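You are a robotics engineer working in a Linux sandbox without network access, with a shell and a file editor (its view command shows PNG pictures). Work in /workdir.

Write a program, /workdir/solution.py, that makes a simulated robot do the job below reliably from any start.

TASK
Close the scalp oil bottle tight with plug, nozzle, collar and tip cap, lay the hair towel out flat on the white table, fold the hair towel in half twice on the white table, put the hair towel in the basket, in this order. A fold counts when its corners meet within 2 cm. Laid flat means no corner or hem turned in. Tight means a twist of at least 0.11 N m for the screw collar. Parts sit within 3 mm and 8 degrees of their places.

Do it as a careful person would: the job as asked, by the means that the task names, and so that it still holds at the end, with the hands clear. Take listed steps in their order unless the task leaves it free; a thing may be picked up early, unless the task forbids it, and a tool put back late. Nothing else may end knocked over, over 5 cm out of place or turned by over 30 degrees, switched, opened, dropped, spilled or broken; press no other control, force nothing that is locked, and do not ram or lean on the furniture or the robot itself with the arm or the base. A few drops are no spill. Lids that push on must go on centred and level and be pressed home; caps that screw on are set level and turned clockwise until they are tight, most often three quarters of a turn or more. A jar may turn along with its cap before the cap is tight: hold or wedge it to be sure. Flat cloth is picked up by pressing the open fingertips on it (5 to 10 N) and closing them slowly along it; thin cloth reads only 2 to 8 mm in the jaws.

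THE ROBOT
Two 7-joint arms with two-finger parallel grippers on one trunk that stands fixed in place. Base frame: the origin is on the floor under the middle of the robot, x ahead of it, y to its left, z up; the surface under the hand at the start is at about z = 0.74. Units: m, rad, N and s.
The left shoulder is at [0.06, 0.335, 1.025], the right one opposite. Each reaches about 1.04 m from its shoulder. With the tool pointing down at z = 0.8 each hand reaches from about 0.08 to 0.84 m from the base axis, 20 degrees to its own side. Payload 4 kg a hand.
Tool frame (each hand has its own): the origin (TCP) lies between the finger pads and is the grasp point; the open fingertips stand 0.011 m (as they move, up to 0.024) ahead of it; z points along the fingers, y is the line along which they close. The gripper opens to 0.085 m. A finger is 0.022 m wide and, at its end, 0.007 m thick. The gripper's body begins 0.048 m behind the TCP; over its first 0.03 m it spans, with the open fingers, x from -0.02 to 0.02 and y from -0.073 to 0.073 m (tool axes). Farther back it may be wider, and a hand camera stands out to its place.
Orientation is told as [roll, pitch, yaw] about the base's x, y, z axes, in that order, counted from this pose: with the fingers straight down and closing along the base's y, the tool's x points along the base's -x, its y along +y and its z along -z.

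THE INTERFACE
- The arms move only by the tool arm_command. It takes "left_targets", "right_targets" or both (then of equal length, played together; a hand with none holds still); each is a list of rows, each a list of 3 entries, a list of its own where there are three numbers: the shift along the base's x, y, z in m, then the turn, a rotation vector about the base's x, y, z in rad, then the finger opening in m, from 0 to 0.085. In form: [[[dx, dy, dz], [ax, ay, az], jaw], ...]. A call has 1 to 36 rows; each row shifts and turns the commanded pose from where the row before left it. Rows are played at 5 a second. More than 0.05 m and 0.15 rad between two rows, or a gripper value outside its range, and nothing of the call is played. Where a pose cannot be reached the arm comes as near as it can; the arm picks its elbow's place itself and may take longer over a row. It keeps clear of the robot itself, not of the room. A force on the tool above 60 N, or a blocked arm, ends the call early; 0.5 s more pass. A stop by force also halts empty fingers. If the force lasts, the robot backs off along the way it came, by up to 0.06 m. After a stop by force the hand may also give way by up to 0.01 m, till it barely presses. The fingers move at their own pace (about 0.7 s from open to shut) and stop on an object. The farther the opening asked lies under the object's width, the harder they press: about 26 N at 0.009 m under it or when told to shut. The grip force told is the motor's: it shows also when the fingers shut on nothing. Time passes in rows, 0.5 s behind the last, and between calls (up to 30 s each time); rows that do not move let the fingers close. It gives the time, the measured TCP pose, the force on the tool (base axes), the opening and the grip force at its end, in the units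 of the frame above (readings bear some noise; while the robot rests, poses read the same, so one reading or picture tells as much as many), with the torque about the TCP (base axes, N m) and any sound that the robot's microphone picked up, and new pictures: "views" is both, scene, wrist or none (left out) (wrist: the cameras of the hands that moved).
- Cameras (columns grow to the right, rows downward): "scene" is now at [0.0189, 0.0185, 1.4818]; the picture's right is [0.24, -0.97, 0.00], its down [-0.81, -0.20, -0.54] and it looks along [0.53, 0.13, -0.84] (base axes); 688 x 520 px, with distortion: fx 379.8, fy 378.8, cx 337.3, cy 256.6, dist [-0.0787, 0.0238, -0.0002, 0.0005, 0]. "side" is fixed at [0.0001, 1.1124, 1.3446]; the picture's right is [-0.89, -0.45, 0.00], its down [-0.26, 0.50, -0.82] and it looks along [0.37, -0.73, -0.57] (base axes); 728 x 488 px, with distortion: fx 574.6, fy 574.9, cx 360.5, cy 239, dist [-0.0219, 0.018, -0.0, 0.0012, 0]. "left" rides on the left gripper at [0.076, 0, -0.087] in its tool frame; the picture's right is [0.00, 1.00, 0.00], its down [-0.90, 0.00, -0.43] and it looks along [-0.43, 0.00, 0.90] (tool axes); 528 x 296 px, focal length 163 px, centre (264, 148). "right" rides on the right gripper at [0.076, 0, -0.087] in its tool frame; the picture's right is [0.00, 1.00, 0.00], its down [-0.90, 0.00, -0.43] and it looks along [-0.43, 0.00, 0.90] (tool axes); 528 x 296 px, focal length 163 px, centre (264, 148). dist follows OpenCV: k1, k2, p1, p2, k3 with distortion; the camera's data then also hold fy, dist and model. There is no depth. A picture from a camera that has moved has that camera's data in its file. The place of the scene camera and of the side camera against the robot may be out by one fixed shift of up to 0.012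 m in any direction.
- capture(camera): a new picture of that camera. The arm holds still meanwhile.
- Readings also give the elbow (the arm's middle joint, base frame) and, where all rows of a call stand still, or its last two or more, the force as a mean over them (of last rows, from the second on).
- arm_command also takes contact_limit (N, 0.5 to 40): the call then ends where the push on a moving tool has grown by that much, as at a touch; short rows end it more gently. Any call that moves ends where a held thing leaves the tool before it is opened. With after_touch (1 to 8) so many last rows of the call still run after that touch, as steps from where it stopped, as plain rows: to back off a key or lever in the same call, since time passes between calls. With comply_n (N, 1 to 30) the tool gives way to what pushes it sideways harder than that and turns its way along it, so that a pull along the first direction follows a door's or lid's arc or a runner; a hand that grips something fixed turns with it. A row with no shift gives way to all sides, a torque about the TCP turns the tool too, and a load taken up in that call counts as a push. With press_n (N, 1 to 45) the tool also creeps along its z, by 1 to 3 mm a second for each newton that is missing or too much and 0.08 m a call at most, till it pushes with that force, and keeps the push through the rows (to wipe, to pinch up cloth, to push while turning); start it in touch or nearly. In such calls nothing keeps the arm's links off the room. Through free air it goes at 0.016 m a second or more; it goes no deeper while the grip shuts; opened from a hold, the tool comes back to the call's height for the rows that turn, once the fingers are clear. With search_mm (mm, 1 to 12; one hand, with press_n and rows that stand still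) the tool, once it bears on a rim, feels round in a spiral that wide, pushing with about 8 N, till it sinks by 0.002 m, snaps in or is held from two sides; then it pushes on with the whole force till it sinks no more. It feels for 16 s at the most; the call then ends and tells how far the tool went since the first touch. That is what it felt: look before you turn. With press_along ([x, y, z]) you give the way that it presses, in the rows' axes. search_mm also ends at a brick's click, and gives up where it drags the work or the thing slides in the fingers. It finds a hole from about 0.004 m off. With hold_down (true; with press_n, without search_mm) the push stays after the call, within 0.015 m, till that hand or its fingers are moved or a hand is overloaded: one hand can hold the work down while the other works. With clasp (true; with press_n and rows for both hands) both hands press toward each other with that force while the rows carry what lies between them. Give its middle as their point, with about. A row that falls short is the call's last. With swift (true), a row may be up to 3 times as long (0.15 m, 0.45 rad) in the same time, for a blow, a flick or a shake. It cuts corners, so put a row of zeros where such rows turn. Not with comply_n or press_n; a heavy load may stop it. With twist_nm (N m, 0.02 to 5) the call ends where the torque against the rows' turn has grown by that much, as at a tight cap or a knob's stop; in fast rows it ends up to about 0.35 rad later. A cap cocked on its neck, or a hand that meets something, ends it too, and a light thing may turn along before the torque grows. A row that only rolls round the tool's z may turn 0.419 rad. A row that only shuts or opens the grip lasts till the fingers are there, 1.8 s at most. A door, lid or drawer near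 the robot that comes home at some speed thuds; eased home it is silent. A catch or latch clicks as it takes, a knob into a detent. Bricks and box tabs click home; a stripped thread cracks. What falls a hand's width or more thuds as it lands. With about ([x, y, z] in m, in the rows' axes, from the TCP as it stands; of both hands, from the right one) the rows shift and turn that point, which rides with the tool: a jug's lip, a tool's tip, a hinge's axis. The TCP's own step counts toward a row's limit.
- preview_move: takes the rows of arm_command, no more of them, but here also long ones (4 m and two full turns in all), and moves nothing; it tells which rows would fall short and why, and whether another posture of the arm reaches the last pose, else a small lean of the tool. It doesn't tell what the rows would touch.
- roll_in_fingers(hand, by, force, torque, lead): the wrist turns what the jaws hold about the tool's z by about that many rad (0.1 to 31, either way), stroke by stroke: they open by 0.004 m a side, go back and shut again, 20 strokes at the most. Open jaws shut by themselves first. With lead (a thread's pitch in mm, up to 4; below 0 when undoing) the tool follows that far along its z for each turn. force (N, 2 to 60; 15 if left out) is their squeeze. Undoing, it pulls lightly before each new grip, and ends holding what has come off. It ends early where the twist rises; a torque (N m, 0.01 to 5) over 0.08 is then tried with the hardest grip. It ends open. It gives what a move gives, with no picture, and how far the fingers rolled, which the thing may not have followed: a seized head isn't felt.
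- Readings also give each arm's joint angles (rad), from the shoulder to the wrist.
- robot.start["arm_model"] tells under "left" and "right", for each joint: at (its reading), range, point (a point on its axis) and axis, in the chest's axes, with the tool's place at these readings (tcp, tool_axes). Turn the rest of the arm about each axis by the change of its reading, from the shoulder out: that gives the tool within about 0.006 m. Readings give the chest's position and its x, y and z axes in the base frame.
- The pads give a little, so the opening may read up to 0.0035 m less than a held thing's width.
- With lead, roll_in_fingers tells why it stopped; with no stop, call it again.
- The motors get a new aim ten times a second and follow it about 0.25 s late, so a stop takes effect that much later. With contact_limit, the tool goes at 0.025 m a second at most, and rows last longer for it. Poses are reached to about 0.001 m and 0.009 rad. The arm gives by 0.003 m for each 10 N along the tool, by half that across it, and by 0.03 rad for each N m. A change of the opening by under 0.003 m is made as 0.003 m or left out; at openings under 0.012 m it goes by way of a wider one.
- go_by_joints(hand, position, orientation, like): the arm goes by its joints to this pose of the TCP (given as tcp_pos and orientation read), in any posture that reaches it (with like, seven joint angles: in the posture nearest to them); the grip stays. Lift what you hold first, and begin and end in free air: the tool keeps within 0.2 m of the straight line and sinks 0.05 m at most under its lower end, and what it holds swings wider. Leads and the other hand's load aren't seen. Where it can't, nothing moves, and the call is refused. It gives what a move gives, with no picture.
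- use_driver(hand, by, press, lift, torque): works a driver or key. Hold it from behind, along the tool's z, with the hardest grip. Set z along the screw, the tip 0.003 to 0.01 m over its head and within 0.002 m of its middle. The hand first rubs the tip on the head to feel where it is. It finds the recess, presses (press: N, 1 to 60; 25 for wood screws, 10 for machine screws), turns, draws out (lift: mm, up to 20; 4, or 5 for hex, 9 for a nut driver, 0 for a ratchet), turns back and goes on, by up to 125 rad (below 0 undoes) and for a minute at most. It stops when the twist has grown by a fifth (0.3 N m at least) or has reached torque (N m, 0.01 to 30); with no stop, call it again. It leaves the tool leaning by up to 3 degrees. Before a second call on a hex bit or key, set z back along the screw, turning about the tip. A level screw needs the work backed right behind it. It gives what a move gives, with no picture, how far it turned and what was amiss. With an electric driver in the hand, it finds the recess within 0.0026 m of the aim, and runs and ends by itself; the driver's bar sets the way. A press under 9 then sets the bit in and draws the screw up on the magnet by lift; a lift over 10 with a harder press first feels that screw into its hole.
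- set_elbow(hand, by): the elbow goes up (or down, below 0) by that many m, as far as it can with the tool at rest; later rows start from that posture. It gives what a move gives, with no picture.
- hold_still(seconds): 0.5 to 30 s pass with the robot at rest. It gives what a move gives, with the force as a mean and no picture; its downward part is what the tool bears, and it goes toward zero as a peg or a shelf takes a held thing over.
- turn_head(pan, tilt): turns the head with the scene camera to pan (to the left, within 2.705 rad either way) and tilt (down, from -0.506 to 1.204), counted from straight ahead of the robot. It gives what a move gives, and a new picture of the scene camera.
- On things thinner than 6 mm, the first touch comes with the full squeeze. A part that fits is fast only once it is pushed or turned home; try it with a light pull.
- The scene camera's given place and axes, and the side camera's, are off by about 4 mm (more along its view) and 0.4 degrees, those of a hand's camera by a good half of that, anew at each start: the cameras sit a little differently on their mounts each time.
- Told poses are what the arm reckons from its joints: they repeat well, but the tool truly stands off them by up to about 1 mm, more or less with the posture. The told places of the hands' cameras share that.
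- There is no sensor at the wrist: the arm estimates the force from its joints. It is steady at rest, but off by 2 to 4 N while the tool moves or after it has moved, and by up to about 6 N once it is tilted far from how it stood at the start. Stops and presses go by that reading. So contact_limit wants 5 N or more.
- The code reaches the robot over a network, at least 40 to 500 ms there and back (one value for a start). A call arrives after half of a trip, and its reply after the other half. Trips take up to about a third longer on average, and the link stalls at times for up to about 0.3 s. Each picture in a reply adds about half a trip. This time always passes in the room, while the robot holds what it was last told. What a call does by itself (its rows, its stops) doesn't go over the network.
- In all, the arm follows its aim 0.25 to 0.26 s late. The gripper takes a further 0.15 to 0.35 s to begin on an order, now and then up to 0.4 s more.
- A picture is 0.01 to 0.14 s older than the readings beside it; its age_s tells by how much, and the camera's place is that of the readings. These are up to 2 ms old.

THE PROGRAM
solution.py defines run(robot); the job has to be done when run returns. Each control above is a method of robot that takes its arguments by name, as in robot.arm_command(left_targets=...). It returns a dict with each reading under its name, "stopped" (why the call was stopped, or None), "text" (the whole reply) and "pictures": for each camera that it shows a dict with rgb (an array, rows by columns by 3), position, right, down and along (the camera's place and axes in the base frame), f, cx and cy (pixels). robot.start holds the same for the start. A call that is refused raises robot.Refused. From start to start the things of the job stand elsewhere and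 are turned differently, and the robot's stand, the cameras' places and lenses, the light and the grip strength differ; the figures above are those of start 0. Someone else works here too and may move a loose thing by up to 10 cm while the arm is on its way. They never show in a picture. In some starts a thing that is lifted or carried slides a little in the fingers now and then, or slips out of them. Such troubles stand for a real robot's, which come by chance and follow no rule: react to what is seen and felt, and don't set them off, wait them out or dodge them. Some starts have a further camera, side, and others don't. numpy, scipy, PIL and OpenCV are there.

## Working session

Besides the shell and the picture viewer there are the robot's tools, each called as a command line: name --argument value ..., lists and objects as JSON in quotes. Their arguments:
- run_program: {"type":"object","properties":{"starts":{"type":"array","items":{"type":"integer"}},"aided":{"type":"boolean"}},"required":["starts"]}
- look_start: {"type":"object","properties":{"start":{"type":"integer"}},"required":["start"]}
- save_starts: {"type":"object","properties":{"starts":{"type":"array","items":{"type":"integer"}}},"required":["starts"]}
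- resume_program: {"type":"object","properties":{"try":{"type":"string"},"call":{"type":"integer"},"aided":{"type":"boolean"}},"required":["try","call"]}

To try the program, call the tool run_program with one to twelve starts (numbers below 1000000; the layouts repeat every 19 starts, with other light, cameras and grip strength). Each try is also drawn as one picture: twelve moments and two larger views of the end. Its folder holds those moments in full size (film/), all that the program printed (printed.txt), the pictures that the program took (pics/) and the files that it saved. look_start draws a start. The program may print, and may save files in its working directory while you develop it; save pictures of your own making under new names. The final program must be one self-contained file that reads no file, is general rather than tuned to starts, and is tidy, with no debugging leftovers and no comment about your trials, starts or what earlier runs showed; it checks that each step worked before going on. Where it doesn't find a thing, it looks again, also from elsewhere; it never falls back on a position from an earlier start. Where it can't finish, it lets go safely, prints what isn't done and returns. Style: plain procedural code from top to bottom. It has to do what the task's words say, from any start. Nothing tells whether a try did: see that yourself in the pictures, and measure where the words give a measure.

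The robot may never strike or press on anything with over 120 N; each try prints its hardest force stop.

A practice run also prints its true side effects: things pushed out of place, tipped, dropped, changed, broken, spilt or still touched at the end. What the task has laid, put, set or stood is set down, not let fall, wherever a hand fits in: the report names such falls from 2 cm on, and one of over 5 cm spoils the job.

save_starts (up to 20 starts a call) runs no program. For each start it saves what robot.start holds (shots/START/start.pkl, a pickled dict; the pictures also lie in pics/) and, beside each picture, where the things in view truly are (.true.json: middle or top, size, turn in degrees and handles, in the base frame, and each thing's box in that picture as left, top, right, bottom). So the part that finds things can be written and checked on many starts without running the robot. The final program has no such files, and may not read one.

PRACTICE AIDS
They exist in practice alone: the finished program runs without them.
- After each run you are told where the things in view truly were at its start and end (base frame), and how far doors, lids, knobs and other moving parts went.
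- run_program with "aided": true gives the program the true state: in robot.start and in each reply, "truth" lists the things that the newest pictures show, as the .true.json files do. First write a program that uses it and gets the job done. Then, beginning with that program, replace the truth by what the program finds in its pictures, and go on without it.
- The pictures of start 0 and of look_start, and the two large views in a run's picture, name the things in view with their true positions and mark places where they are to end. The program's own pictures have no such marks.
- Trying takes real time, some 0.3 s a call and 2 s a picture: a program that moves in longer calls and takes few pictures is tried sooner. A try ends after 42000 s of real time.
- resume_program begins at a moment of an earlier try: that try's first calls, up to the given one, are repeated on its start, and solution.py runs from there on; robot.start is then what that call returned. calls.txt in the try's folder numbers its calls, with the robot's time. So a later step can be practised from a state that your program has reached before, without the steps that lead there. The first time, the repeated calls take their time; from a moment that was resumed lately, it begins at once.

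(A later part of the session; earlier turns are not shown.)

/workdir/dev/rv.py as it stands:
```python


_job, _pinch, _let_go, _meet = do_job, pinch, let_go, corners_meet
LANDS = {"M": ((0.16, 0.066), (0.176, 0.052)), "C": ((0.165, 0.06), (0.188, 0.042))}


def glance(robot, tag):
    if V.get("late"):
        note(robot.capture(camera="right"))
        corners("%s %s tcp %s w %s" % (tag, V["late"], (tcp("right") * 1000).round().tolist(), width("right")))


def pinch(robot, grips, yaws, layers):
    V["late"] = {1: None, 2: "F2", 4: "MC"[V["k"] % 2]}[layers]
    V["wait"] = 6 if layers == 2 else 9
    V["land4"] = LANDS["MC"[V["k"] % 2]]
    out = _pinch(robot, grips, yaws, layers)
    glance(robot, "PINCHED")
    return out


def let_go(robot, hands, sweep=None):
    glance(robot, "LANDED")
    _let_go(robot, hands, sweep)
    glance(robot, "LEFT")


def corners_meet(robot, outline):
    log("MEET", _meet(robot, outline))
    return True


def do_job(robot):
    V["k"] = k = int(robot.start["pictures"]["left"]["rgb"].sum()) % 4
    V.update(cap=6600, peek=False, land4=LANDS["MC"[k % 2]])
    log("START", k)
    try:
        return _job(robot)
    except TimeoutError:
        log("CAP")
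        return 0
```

```bash
cd /workdir && python3 tools/t36.py 054
```

```text
87 2 STOP STOP STOP STOP STOP STOP T D N? L FLAT@424 o2103 D1[226,298,221,307],0049 D2[231,149,231,154],0083 
     F1 L[-2,14] R[-4,13] 
     F2 w7.2 z[-8,-8] land w5.7 tcp[27,-22] -> x[-2,2,0] y[13,9,-4] z[3,8,16,21] =17 ST[-0.0, 19.0] 
     M w18.3 z[-28,-23,7,24] land w13.2 z[-26,-18,20,31] -> x[0,4,1] y[11,9,-8] z[7,12,20,25] =19   dx[2,2,1] dy[-2,0,-4]
88 0 STOP STOP STOP STOP STOP STOP STOP STOP T D N? L FLAT@416 o2103 D1[226,297,22,308],0048 D2[233,147,229,158],0074 
     F1 L[-1,14] R[0,13] 
     F2 w7.6 z[-7,-25] land w6.0 tcp[23,-25] -> x[-3,0,-2] y[13,4,-9] z[3,8,16,27] =22 ST[0.0, 21.0] 
     M w20.0 z[-29,-19,8,30] land w14.9 z[-30,-20,15,29] -> x[-2,1,0] y[13,9,-8] z[7,10,21,31] =21   dx[1,1,2] dy[0,5,1]
89 3 STOP STOP STOP STOP STOP STOP T D N? L FLAT@439 o2103 D1[224,296,218,307],0047 D2[234,148,226,156],0062 
     F1 L[0,13] R[-4,18] 
     F2 w7.0 z[-7,-2] land w5.9 tcp[29,-22] -> x[1,2,6] y[11,5,2] z[3,8,16,22] =11 ST[1.5, 14.0] 
     C w17.2 z[-30,-16,3,25] land w12.5 z[-31,-21,-3,31] -> x[9,8,7] y[18,11,4] z[7,8,20,25] =20   dx[8,6,1] dy[7,6,2]
90 0 STOP STOP STOP STOP STOP STOP T D N? L FLAT@404 o2103 D1[225,298,222,306],0044 D2[232,152,225,156],0077 
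     F1 L[-1,12] R[-3,13] 
     F2 w8.1 z[-6,-8] land w5.2 tcp[22,-26] -> x[0,-2,-4] y[12,8,-2] z[3,9,16,21] =15 ST[-0.0, 14.5] 
     M w15.5 z[-30,-26,0,27] land w11.8 z[-30,-29,0,29] -> x[10,22,10] y[18,22,7] z[7,7,17,38] =31   dx[10,24,14] dy[6,14,9]
91 3 STOP STOP STOP STOP STOP T D N? L N FLAT@488 o2103 D1[224,296,222,308],004 D2[233,151,218,156],0093 
     F1 L[0,9] R[2,15] 
     F2 w6.7 z[-5,-11] land w4.9 tcp[29,-25] -> x[-1,4,13] y[9,6,-2] z[3,9,18,24] =18 ST[13.0, 14.0] 
     C w15.9 z[-29,-23,11,24] land w13.2 z[-38,-32,7,17] -> x[3,10,9] y[11,14,1] z[7,11,23,27] =17   dx[4,6,-4] dy[2,8,3]
92 0 STOP STOP STOP STOP STOP T D N? L FLAT@422 o2103 D1[224,296,221,305],0058 D2[232,149,227,153],0085 
     F1 L[0,11] R[-1,13] 
     F2 w7.6 z[-7,-9] land w5.2 tcp[26,-26] -> x[-1,4,-1] y[8,8,-7] z[3,9,15,24] =16 ST[1.0, 18.0] 
     M w17.6 z[-30,-29,3,31] land w12.8 z[-33,-29,3,30] -> x[7,13,6] y[13,16,-3] z[7,10,19,29] =21   dx[8,9,7] dy[5,8,4]
93 2 STOP STOP STOP STOP STOP STOP T D N? L FLAT@389 o2103 D1[222,299,222,303],0049 D2[239,152,219,156],0068 
     F1 L[-2,8] R[0,11] 
     F2 w6.7 z[-1,-20] land w6.1 tcp[27,-22] -> x[-3,4,7] y[8,18,14] z[3,9,16,26] =18 ST[3.0, 4.5] 
     M w16.3 z[-27,-20,-5,20] land w13.1 z[-30,-21,7,26] -> x[-1,18,15] y[11,31,18] z[7,12,15,29] =36   dx[2,14,8] dy[3,13,4]
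94 3 STOP STOP STOP STOP STOP STOP STOP STOP STOP T D N? L FLAT@424 o2103 D1[223,298,221,302],0039 D2[233,146,221,155],006 
     F1 L[-1,12] R[0,14] 
     F2 w6.8 z[-4,-8] land w5.6 tcp[27,-24] -> x[-2,0,5] y[12,8,-3] z[3,9,16,21] =17 ST[7.0, 17.0] 
     C w18.8 z[-24,-10,16,29] land w14.4 z[-23,-13,12,29] -> x[10,13,12] y[17,15,-1] z[7,11,21,25] =20   dx[12,13,7] dy[5,7,2]
95 2 STOP STOP STOP STOP STOP STOP T D N? STOP L FLAT@410 o2103 D1[221,299,222,304],0054 D2[237,152,23,156],0066 
     F1 L[-5,7] R[0,11] 
     F2 w8.4 z[1,-7] land w6.7 tcp[24,-26] -> x[-4,-3,-2] y[9,14,10] z[3,9,15,22] =14 ST[1.0, 6.0] 
     M w18.3 z[-27,-11,11,27] land w15.7 z[-19,-5,14,19] -> x[12,14,14] y[17,19,13] z[7,9,17,24] =24   dx[16,17,16] dy[8,5,3]
96 3 STOP STOP STOP STOP STOP STOP T D N? L FLAT@470 o2103 D1[224,297,221,308],0046 D2[23,147,23,158],0071 
     F1 L[0,14] R[-2,14] 
     F2 w8.4 z[-5,-8] land w5.9 tcp[30,-22] -> x[0,3,3] y[13,13,-2] z[3,8,14,21] =15 ST[1.0, 18.5] 
     C w18.5 z[-27,-15,7,29] land w14.3 z[-23,-13,16,31] -> x[9,10,11] y[19,17,1] z[7,8,18,24] =21   dx[9,7,8] dy[6,4,3]
97 2 STOP STOP STOP STOP STOP STOP STOP T D N? L FLAT@421 o2103 D1[222,299,222,301],0034 D2[234,149,229,153],0071 
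     F1 L[0,8] R[7,13] 
     F2 w8.4 z[-3,-7] land w6.8 tcp[29,-29] -> x[0,8,5] y[8,12,4] z[3,9,18,23] =14 ST[3.0, 7.5] 
     M w17.2 z[-29,-26,3,21] land w12.8 z[-33,-22,0,25] -> x[3,9,6] y[11,16,2] z[7,11,18,26] =18   dx[3,1,1] dy[3,4,-2]
98 0 STOP STOP STOP STOP STOP T D N? L FLAT@427 o2103 D1[223,297,221,306],0071 D2[23,147,22,157],0072 
     F1 L[1,16] R[-4,14] 
     F2 w7.5 z[-6,-11] land w5.3 tcp[29,-22] -> x[0,5,15] y[14,10,-3] z[3,7,16,21] =23 ST[14.0, 20.0] 
     M w16.5 z[-29,-19,11,23] land w14.0 z[-29,-18,23,24] -> x[9,12,14] y[19,16,2] z[7,8,20,25] =21   dx[9,7,-1] dy[5,6,5]
```

```bash
cd /workdir && wc -l dev/s*.py dev/dbg2.py dev/rv.py && cat dev/s4.py
```

```text
  217 dev/s1.py
  264 dev/s2.py
  207 dev/s3.py
  452 dev/s4.py
   44 dev/s5.py
   48 dev/see.py
   94 dev/dbg2.py
   41 dev/rv.py
 1367 total


# The towel's shape

def towel_outline(picture, middle, z):
    """The towel's outline, anticlockwise with a point every 2 mm, or None."""
    xy = grid(middle, 0.8)
    rgb = sample(picture, xy, z)
    _, red, blue = np.moveaxis(tones(rgb), -1, 0)
    mask = ndimage.binary_opening((red < -0.2) & (blue - red > 0.2), np.ones((3, 3)))
    if mask.sum() * CELL ** 2 < 0.008:
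        return None
    green = rgb[..., 1] - rgb[..., 0]
    mask |= ndimage.binary_dilation(mask, iterations=3) & (green > 0.4 * np.median(green[mask]))
    mask = cv2.morphologyEx(mask.astype(np.uint8), cv2.MORPH_CLOSE, cv2.getStructuringElement(cv2.MORPH_ELLIPSE, (9, 9)))
    best = max(cv2.findContours(mask, cv2.RETR_EXTERNAL, cv2.CHAIN_APPROX_NONE)[0], key=cv2.contourArea)
    line = ndimage.gaussian_filter1d(xy[best[:, 0, 1], best[:, 0, 0]], 1.5, axis=0, mode="wrap")
    if cv2.contourArea(line.astype(np.float32), True) < 0:
        line = line[::-1]
    along = np.r_[0, np.cumsum(np.linalg.norm(np.diff(line, axis=0), axis=1))]
    return np.stack([np.interp(np.arange(0, along[-1], CELL), along, line[:, i]) for i in range(2)], 1)


def edge_gap(picture, point, outward, z, reach):
    """How far outward of a point the towel's edge runs; NaN if none is seen within reach."""
    steps = np.arange(-reach - 0.008, reach + 0.008, 0.0005)
    rgb = sample(picture, point + steps[:, None, None] * outward + np.linspace(-0.008, 0.008, 5)[:, None] * across(outward), z).mean(1)
    last = max(np.flatnonzero(tones(rgb)[:, 1] < -0.18), default=0)
    if not 16 <= last < len(steps) - 16:
        return np.nan
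    green = (rgb[:, 1] - rgb[:, 0])[last - 16:last + 16]
    return steps[last - 16] + 0.0005 * np.sum(green > (green[:6].mean() + green[-6:].mean()) / 2)


def corner_seen(picture, guess, outwards, z, reach):
    """The corner of the towel near a guess, from the two edges that face outwards, or None."""
    gaps = []
    for inside in (reach + 0.012, INSET):
        for out, other in (outwards, outwards[::-1]):
            gaps.append(edge_gap(picture, guess - inside * other, out, z, reach))
            guess = guess + out * np.nan_to_num(gaps[-1])
    log("   gaps", (np.array(gaps) * 1000).round(1), (guess * 1000).round(1))
    return None if np.isnan(gaps).reshape(2, 2).all(0).any() else guess


def tips_of(outline):
    """The outline's tips: index, place, inner angle and the heading into the cloth."""
    count = int(0.045 / CELL)
    onward, back = np.roll(outline, -count, 0) - outline, np.roll(outline, count, 0) - outline
    start = np.arctan2(onward[:, 1], onward[:, 0])
    angle = (np.arctan2(back[:, 1], back[:, 0]) - start) % (2 * np.pi)
    sharpest = (angle == ndimage.minimum_filter1d(angle, 2 * count, mode="wrap")) & (angle < max(2.3, angle.min() + 0.01))
    return [{"at": i, "xy": outline[i], "angle": angle[i], "into": start[i] + angle[i] / 2} for i in np.flatnonzero(sharpest)]


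def straight_hems(outline):
    """The hems that run straight from tip to tip, with the heading and length of the cloth behind them."""
    hems = []
    for first, second in itertools.permutations(tips_of(outline), 2):
        chord = second["xy"] - first["xy"]
        inward, span = across(unit(chord)), np.linalg.norm(chord)
        between = np.roll(outline, -first["at"], 0)[:(second["at"] - first["at"]) % len(outline) + 1]
        bulge = np.abs((between - first["xy"]) @ inward).max()
        blunt = [abs(tip["angle"] - 1.62) for tip in (first, second)]
        length, leg, trail = (SHORT, LONG, 0.0) if span < 0.34 else (LONG, SHORT, -np.pi / 2)
        lack = length - 0.006 - span
        flaw = abs(lack) + bulge + 0.03 * sum(blunt)
        if bulge < 0.04 and min(blunt) < 0.45 and ((outline - first["xy"]) @ inward).max() > 0.72 * leg:
            hems.append({"tips": (first, second), "body": heading(inward), "leg": leg, "trail": trail, "lack": lack,
                         "flaw": flaw, "clean": flaw < (0.05 if leg == LONG else 0.075) and max(blunt) < 0.45})
    return hems


def four_corners(outline):
    """The corners of the four straight sides that fit an outline: near right, far right, far left and near left."""
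    box = cv2.boxPoints(cv2.minAreaRect(outline.astype(np.float32))).astype(float)
    along = unit(max(np.roll(box, -1, 0) - box, key=lambda side: unit(side)[0]))
    axes = np.array([along, across(along)])
    local = outline @ axes.T
    low, high = local.min(0), local.max(0)
    side = np.argmin(np.hstack([local - low, high - local]), 1)
    inner = np.abs(local - (low + high) / 2) < (high - low) / 2 - 0.02
    lines = np.ones((4, 3))
    for k in range(4):
        own = local[(side == k) & inner[:, 1 - k % 2]]
        slope, offset = np.polyfit(own[:, 1 - k % 2], own[:, k % 2], 1) if len(own) > 9 else (0, np.r_[low, high][k])
        lines[k, 1 - k % 2], lines[k, 2] = -slope, offset
    return np.array([np.linalg.solve(lines[[k, k - 3], :2], lines[[k, k - 3], 2]) for k in range(4)]) @ axes


def has_shape(outline, folds):
    """Whether the towel has the straight sides, the full corners and the size that it has after so many folds."""
    if outline is None:
        return False
    shape, corners = SHAPES[folds], four_corners(outline)
    sides = np.linalg.norm(np.roll(corners, -1, 0) - corners, axis=1)
    bulge = max(abs(cv2.pointPolygonTest(corners.astype(np.float32), point.tolist(), True)) for point in outline)
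    gap = max(bulge, *[least_gap(outline, corner) for corner in corners])
    log("shape?", folds, sides.round(3), round(gap, 4))
    return gap < shape["gap"] and np.abs(sides - 2 * shape["sides"]).max() < shape["slack"]


def corners_meet(robot, outline):
    """Whether the top layer's corner, seen from close by as the innermost step from shade to light, lies on the outermost one."""
    _, _, far, near = four_corners(outline)
    outwards = (unit(near - far), -across(unit(near - far)))
    picture = look_down(robot, near, TABLE + 0.03, -np.pi / 2)
    corner = corner_seen(picture, near, outwards, TABLE + 0.014, 0.02)
    if corner is None:
        return False
    steps, top = np.arange(0, 0.06, 0.0005), corner
    for out, other, inside in ((*outwards[::-1], 0.024), (*outwards, 0.008)):
        strip = top - steps[:, None, None] * out - np.linspace(inside, inside + 0.012, 13)[:, None] * other
        rise = ndimage.gaussian_filter1d(tones(sample(picture, strip, TABLE + 0.02).mean(1))[:, 0], 2, order=1)
        top = top - out * max(steps[(rise == ndimage.maximum_filter1d(rise, 7)) & (rise > 0.018)], default=0)
    corners("STAGGER %s" % ((corner - top) @ np.transpose(outwards) * 1000).round(1).tolist())
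    return np.linalg.norm(top - corner) < V["meet"]


def look_at_towel(robot, folds):
    """The outline of the towel as the left camera sees it from above, or None."""
    shape = SHAPES[folds]
    for offset in ((0, 0), (-0.05, -0.15), (-0.05, 0.15)):
        middle, z = place["towel"] + shape["middle"] + offset, TABLE + 0.004 * (folds + 1)
        above = pose_at("left", (middle[0], middle[1] + 0.02, shape["height"]), -np.pi / 2)
        outline = towel_outline(look(robot, {"left": above, "right": aside("right")})["left"], middle, z)
        seen(outline, now["pictures"]["left"], middle, z)
        if outline is not None:
            break
    return outline


# Holding the towel

def at_tip(tip):
    """A grip is a place and the heading along which the fingers close."""
    return {"xy": tip["xy"] + 0.042 * toward(tip["into"]), "closing": tip["into"] + np.pi / 2}


def on_hem(corner, other, body, depth, inset=INSET):
    """The grip on a hem next to a corner, with what a closer look at that corner needs."""
    outwards = (-toward(body), across(toward(body)) * np.sign((corner - other) @ across(toward(body))))
    return {"xy": corner - depth * outwards[0] - inset * outwards[1], "closing": body, "corner": corner, "outwards": outwards}


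def middle_of(grips):
    return np.mean([grip["xy"] for grip in grips.values()], 0)


def grip_yaws(grips, end, turn):
    """For each hand the yaw that closes the fingers as wanted, suits its wrist and keeps its camera off the other hand."""
    def cost(yaws):
        strain, spots = 0, []
        for (hand, grip), yaw in zip(grips.items(), yaws):
            last = end + spun(grip["xy"] - middle_of(grips), turn)
            strain += max(abs(yaw - easy_yaw(hand, grip["xy"])), abs(yaw + turn - easy_yaw(hand, last))) ** 3
            spots.append([grip["xy"], grip["xy"] - LENS[0] * toward(yaw)])
        return strain + 1000 * max(0, 0.13 - least_gap(spots[0], spots[1:]))

    choices = [nearest_turn(grip["closing"] - np.pi / 2, -np.pi, np.pi) + np.array([-np.pi, 0, np.pi]) for grip in grips.values()]
    return dict(zip(grips, min(itertools.product(*choices), key=cost)))


def pinch(robot, grips, yaws, layers):
    """Looks again at the grips from close by, presses the open fingertips on the cloth and closes them along it.

    On several layers the hand follows the closing, so that the finger on the cloth stays put and the layers don't slide."""
    jaw, press, height, tilt, thinnest = {1: (0.058, 8, 0.031, 0, 0.0015), 2: (*V["pinch2"], 0.003), 4: (*V["pinch4"], 0.013)}[layers]

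    def over(hand, z):
        lean = -tilt * across(toward(grips[hand]["closing"]))
        return level_pose(hand, (*grips[hand]["xy"], TABLE + z), yaws[hand]) + [0, 0, 0, 0, *lean]

    travel(robot, {hand: [over(hand, 0.19), over(hand, 0.11)] for hand in grips}, jaw=jaw, views="wrist")
    for hand, grip in grips.items():
        if now["stopped"] or np.linalg.norm(tcp(hand) - over(hand, 0.11)[:3]) > 0.03:
            return False
        if "corner" in grip:
            corner = corner_seen(now["pictures"][hand], grip["corner"], grip["outwards"], TABLE + 0.003 * layers, 0.02)
            if corner is not None:
                grip["xy"] = grip["xy"] + corner - grip["corner"]
            elif layers > 1:
                return False
    travel(robot, {hand: [over(hand, height + 0.03), over(hand, height)] for hand in grips}, step=0.02)
    if layers == 1:
        steps = [(jaw, 0)] * 6 + [(gap, 0) for gap in np.linspace(jaw, 0.028, 5)[1:]] + [(0, 0)]
    else:
        gaps = np.arange(jaw - 0.004, 0.006 * layers, -0.004)
        steps = [(jaw, 0)] * V["wait"] + [(gaps[0], 0.0003)] + [(gap, 0.002) for gap in gaps[1:]] + [(0, 0.002)] * 2 + [(0, 0)] * 2
    for grip in grips.values():
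        grip["xy"] = grip["xy"] + sum(shift for _, shift in steps) * toward(grip["closing"])
    for _ in range(4):
        rows = {hand: [[[*(shift * toward(grip["closing"])).tolist(), 0], [0, 0, 0], float(gap)] for gap, shift in steps]
                for hand, grip in grips.items()}
        if not play(robot, rows, press_n=press)["stopped"]:
            break
        steps = [step for step in steps[:-1] if step[0] < max(map(width, grips))] + [(0, 0)]
    show("pinched", *grips)
    return all(map(holds, grips)) and min(map(width, grips)) > thinnest


def let_go(robot, hands, sweep=None):
    """Opens the fingers and lifts them. With a sweep the hand follows the opening, so that the finger on the cloth stays put."""
    if sweep is None:
        play(robot, {hand: still(0.058) for hand in hands})
    else:
        gaps = np.arange(max(map(width, hands)) + 0.004, 0.05, 0.004)
        rows = {}
        for hand in hands:
            here = pose_of(hand)
            poses = [here] + [pose_at(hand, here[:3] + [*(unit(sweep) * V["lead"] * i), tips_ahead(gap) - tips_ahead(0)], here[3]) for i, gap in enumerate(gaps)]
            rows[hand] = [row(a, b, gap) for a, b, gap in zip(poses, poses[1:], gaps)]
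        play(robot, rows)
    travel(robot, {hand: [pose_at(hand, tcp(hand) + [0, 0, 0.1], pose_of(hand)[3])] for hand in hands}, step=0.03)


def carry(robot, hold, stations, **options):
    """Takes the hands that hold the towel through stations of their middle: place, height over the table and turn."""
    paths = {hand: [pose_at(hand, (*(xy + spun(arm, turn)), TABLE + z), yaw + turn) for xy, z, turn in stations]
             for hand, (arm, yaw) in hold.items()}
    travel(robot, paths, **options)
    carried(hold, options)
    return not now["stopped"] and all(map(holds, hold))


def put_back(robot):
    """Lays the towel back on the table with a hand that still has it."""
    log("RECOVER")
    hand = next(filter(holds, HANDS), None)
    free = [other for other in HANDS if other != hand]
    play(robot, {other: still(OPEN) for other in free})
    travel(robot, {other: [raised(other), aside(other)] for other in free})
    if hand:
        way, hold = toward(SLANT if hand == "left" else -SLANT), {hand: (np.zeros(2), pose_of(hand)[3])}
        carry(robot, hold, [(tcp(hand)[:2], 0.4, 0), (place["towel"] - 0.2 * way, 0.54, 0)], step=0.03)
        carry(robot, hold, [(place["towel"] + 0.225 * way, 0.035, 0)], step=0.02)
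        let_go(robot, [hand])


def bring(robot, hold, stations, step=0.015, **options):
    """Carries the towel, and puts it back if that fails."""
    brought = carry(robot, hold, stations, step=step, **options)
    if not brought:
        put_back(robot)
    return brought


def take_hold(robot, grips, end, turn=0.0, layers=1, wider=0.0):
    """Pinches the towel and lifts it a little, to carry it to end and turn it on the way.

    Gives each hand's offset from the middle of the grips and its yaw, as they are to be there, or None."""
    if pinch(robot, grips, grip_yaws(grips, end, turn), layers):
        arms = {hand: grip["xy"] - middle_of(grips) for hand, grip in grips.items()}
        hold = {hand: (spun(arm + wider / 2 * unit(arm), turn), pose_of(hand)[3] + turn) for hand, arm in arms.items()}
        if carry(robot, hold, [(middle_of(grips), 0.055, -turn)], step=0.02):
            return hold
    log("MISSED")
    let_go(robot, grips)
    return None


def take_up(robot, grips, body, trail, start, top, rise, wider=0.0, layers=1):
    """Lifts the towel by rise toward its body and lets it hang from top over start. The heading body is turned to trail."""
    turn = nearest_turn(trail - body, 0)
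    over = middle_of(grips) + rise * toward(body)
    hold = take_hold(robot, grips, start, turn, layers, wider)
    if hold is None or not bring(robot, hold, [(over, top, -turn), ((over + start) / 2, top, -turn / 2), (start, top, 0)], 0.03):
        return None
    play(robot, {hand: still(0, 6) for hand in grips})
    return hold


# Laying the towel out

def trail_out(robot, grips, body, tail, trail, reach, drag, rise, wider=0.0):
    """Takes the towel up and trails it out: its tail ends at tail, toward the heading trail, and the hands reach before it."""
    way = [(-drag - 0.02, reach + 0.037), (0.015 - drag, reach + 0.003), (0.045, reach - 0.02),
           (reach - 0.075, 0.09), (reach - 0.025, 0.045), (reach, 0.035)]
    stations = [(tail - gone * toward(trail), z, 0) for gone, z in way]
    hold = take_up(robot, grips, body, trail, stations[0][0], reach + 0.05, rise, wider)
    if hold is None or not bring(robot, hold, stations):
        return False
    let_go(robot, grips)
    return True


def lay_by_tip(robot, tip):
    tail = place["towel"] - 0.235 * toward(SLANT) + [0, 0.02]
    return trail_out(robot, {"left": at_tip(tip)}, tip["into"], tail, SLANT + np.pi, 0.46, 0.055, 0.09)


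def lay_by_diagonal(robot, ends):
    left, right = sorted(ends, key=lambda tip: -tip["xy"] @ toward(1.0))
    line, trail = left["xy"] - right["xy"], SLANT + np.pi / 2
    grips, wider = {"left": at_tip(left), "right": at_tip(right)}, np.clip(0.55 - np.linalg.norm(line), 0, 0.04)
    return trail_out(robot, grips, heading(across(line)), place["towel"] + 0.24 * toward(trail), trail, 0.24, 0, 0, wider)


def lay_by_hem(robot, hem, depth):
    """Lays the towel out by its near hem, toward the robot, or by its left one, toward the left."""
    lack, leg, trail = hem["lack"], hem["leg"], hem["trail"]
    turned_in = hem["clean"] and lack > 0.014
    inset = min(lack + 0.015, 0.05) if turned_in else INSET
    grips = {hand: at_tip(tip) if tip["angle"] < 1.2 else on_hem(tip["xy"], other["xy"], hem["body"], depth, inset)
             for hand, (tip, other) in zip(HANDS, (hem["tips"], hem["tips"][::-1]))}
    tail = place["towel"] + leg / 2 * toward(trail) - [0, 0 if leg == SHORT else 0.02 if hem["clean"] else 0.035]
    reach = leg - FLAP - (0 if hem["clean"] else 0.01)
    wider = 0.006 if turned_in else np.clip(lack + 0.002, 0, 0.012)
    if leg == LONG:
        return trail_out(robot, grips, hem["body"], tail, trail, reach, 0.01, leg / 2, wider)
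    # The right wrist works next to the left upper arm here, so the left arm stays bent with its elbow swung out.
    stretch["left"] = 0.65
    move(robot, "left", level_pose("left", (*grips["left"]["xy"], CLEAR), -np.pi))
    swing_elbow(robot, "left", -0.13)
    laid = trail_out(robot, grips, hem["body"], tail, trail, reach, 0.01, leg / 2, wider)
    move(robot, "right", shifted(pose_of("right"), dy=-0.15), aside("right"))
    swing_elbow(robot, "left", 0.2)
    stretch["left"] = stretch["right"]
    return laid


def flatten(robot):
    """Lays the towel out by a tip, then by its diagonal, then by its hems until it lies flat. Gives its outline or None."""
    last, misses = None, 0
    for _ in range(14):
        outline = look_at_towel(robot, 0)
        if outline is None or has_shape(outline, 0):
            return outline
        tips = sorted(tips_of(outline), key=lambda tip: -np.linalg.norm(tip["xy"] - outline.mean(0)))
        ends = max(itertools.product(tips, tips), key=lambda pair: np.linalg.norm(pair[0]["xy"] - pair[1]["xy"]))
        diagonal = ends[0]["xy"] - ends[1]["xy"]
        hems = straight_hems(outline) if cv2.contourArea(outline.astype(np.float32)) > 0.27 * LONG * SHORT else []
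        hems = [hem for hem in hems if np.cos(hem["body"] - hem["trail"]) > 0.5 and hem["trail"] != last
                and (hem["clean"] or (hem["leg"] == LONG and hem["flaw"] < 0.14))]
        if hems and last != "tip" and misses < 3:
            hem = min(hems, key=lambda hem: hem["flaw"] + 0.05 * (not hem["clean"]))
            log("ACTION hem", round(hem["trail"], 1), hem["clean"], round(hem["flaw"], 3), round(hem["lack"], 3))
            step, laid = hem["trail"], lay_by_hem(robot, hem, 0.01 + 0.005 * misses)
        elif last != "diagonal" and misses < 2 and np.linalg.norm(diagonal) > 0.485 and abs(diagonal @ toward(SLANT)) > 0.4:
            log("ACTION diagonal")
            step, laid = "diagonal", lay_by_diagonal(robot, ends)
        else:
            tip = min(tips, key=lambda tip: tip["xy"] @ toward(SLANT)) if last == "tip" and not misses else tips[misses % len(tips)]
            log("ACTION tip")
            step, laid = "tip", lay_by_tip(robot, tip)
        last, misses = (step, 0) if laid else (last, misses + 1)
    return None


# Folding the towel and putting it away

def lower_onto(robot, hold, guesses, outwards, z, offsets, way, lead, sweep=None):
    """Looks at the corners that the held ones are to meet, and brings these down on them along a way."""
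    targets = {hand: corner_seen(now["pictures"][hand], guesses[hand], outwards[hand], z, 0.06) for hand in HANDS}
    if any(target is None for target in targets.values()):
        put_back(robot)
        return
    targets = {hand: targets[hand] - INSET * outwards[hand][1] + offsets[hand] for hand in HANDS}
    turn = nearest_turn(heading(targets["left"] - targets["right"]) - heading(hold["left"][0]), 0)
    end = np.mean([targets[hand] - spun(hold[hand][0], turn) for hand in lead], 0)
    log("AIM", end.round(4), round(turn, 3))
    if bring(robot, hold, [(end - back * spun(outwards["left"][0], turn), height, turn) for back, height in way], 0.012):
        let_go(robot, HANDS, sweep)


def fold_once(robot, outline):
    """Takes the towel up by its near hem, combs its tail over the table's edge, lays half of it down and brings the hem back.

    The upper layer is set a little to the left, for the second fold takes that much of the outer layer."""
    right, _, _, left = four_corners(outline)
    body = heading(across(right - left))
    grips = {"left": on_hem(left, right, body, 0.01), "right": on_hem(right, left, body, 0.01)}
    tail, ahead = np.array([place["edge"] + 0.06, place["towel"][1] - 0.007]), toward(0)
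    stations = [(tail + gone * ahead, z, 0) for gone, z in ((-0.085, 0.41), (0.06, 0.41), (0.269, 0.2), (0.184, 0.175))]
    hold = take_up(robot, grips, body, 0, stations[0][0], LONG + 0.01, 0.1, 0.002)
    if hold and bring(robot, hold, stations, views="wrist"):
        outwards = {"left": (-ahead, across(ahead)), "right": (-ahead, -across(ahead))}
        guesses = {hand: tail + SHORT / 2 * outwards[hand][1] for hand in HANDS}
        offsets = {hand: np.array([beyond, V["shift"]]) for hand, beyond in zip(HANDS, V["beyond1"])}
        lower_onto(robot, hold, guesses, outwards, TABLE + 0.003, offsets, V["land1"], HANDS, V["sweep1"])


def fold_twice(robot, outline):
    """Pinches both layers at the right side and carries them over to the left side."""
    near, far, far_left, near_left = four_corners(outline)
    ahead = across(unit(far - near))
    grips = {"left": on_hem(far, near, heading(ahead), V["depth2"]), "right": on_hem(near, far, heading(ahead), V["depth2"])}
    hold = take_hold(robot, grips, (near_left + far_left) / 2, layers=2)
    stations = [(middle_of(grips) + gone * ahead, z, 0) for gone, z in ((0.025, 0.075), (0.1, 0.125))]
    if hold and bring(robot, hold, stations, views="wrist"):
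        outwards = {hand: (ahead, grips[hand]["outwards"][1]) for hand in HANDS}
        guesses = {"left": far_left - 0.01 * ahead, "right": near_left - 0.01 * ahead}
        offsets = {"left": -V["off2"] * ahead, "right": -V["off2"] * ahead}
        way = V["land2"]
        lower_onto(robot, hold, guesses, outwards, TABLE + 0.009, offsets, way, ["right"], 0.04 * ahead)


def fold(robot, outline, folds):
    """Makes the next fold, trying again while the towel lies as before. Gives its new outline or None."""
    for _ in range(3):
        (fold_once, fold_twice)[folds](robot, outline)
        outline = look_at_towel(robot, folds + 1)
        log("FOLD%d" % (folds + 1), now["clock"])
        if has_shape(outline, folds + 1):
            return outline if folds == 0 or corners_meet(robot, outline) else None
        outline = look_at_towel(robot, folds)
        if not has_shape(outline, folds):
            break
    return None


def lay_in_basket(robot, outline):
    """Pinches all layers at the near side, next to the corners, and lays the towel into the basket, far side first."""
    right, _, _, left = four_corners(outline)
    body, (middle, turn), inset = heading(across(right - left)), place["basket"], 0.075
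    grips = {"right": on_hem(left, right, body, V["depth4"], inset)}
    way = ((-0.012, 0.279), (-0.008, 0.219), (0.03, 0.179), (0.11, 0.104), *V["land4"])
    stations = [(middle + spun([LONG / 4 - gone, SHORT / 4 - inset], turn), z, 0) for gone, z in way]
    hold = take_up(robot, grips, body, turn, stations[0][0], stations[0][1], 0.1, layers=4)
    if hold:
        carry(robot, hold, stations[1:], step=0.015)
        let_go(robot, grips, -toward(turn))
    return hold is not None


def look_at_basket(robot):
    """Notes where the basket stands, and tells whether the towel lies in it."""
    for shift in (0.04, -0.04):
        middle = place["basket"][0]
        picture = look(robot, {"left": aside("left"), "right": pose_at("right", (middle[0] + shift, middle[1], 1.08), -np.pi)})["right"]
        outline = towel_outline(picture, middle, TABLE + 0.02)
        seen(outline, picture, middle, TABLE + 0.02)
        log("   in basket?", outline is not None and (max(outside("basket", xy) for xy in outline), has_shape(outline, 2)))
        if outline is not None and max(outside("basket", xy) for xy in outline) < 0.01:
            return True
        basket = find_dish(picture, DISHES["basket"], middle, 0.6)
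        if basket:
            place["basket"] = basket
            break
    return False


def stow(robot, outline):
    """Puts the folded towel in the basket, trying again while it lies folded on the table."""
    for _ in range(3):
        look_at_basket(robot)
        if lay_in_basket(robot, outline) and look_at_basket(robot):
            return True
        outline = look_at_towel(robot, 2)
        if not has_shape(outline, 2):
            break
    return False
```

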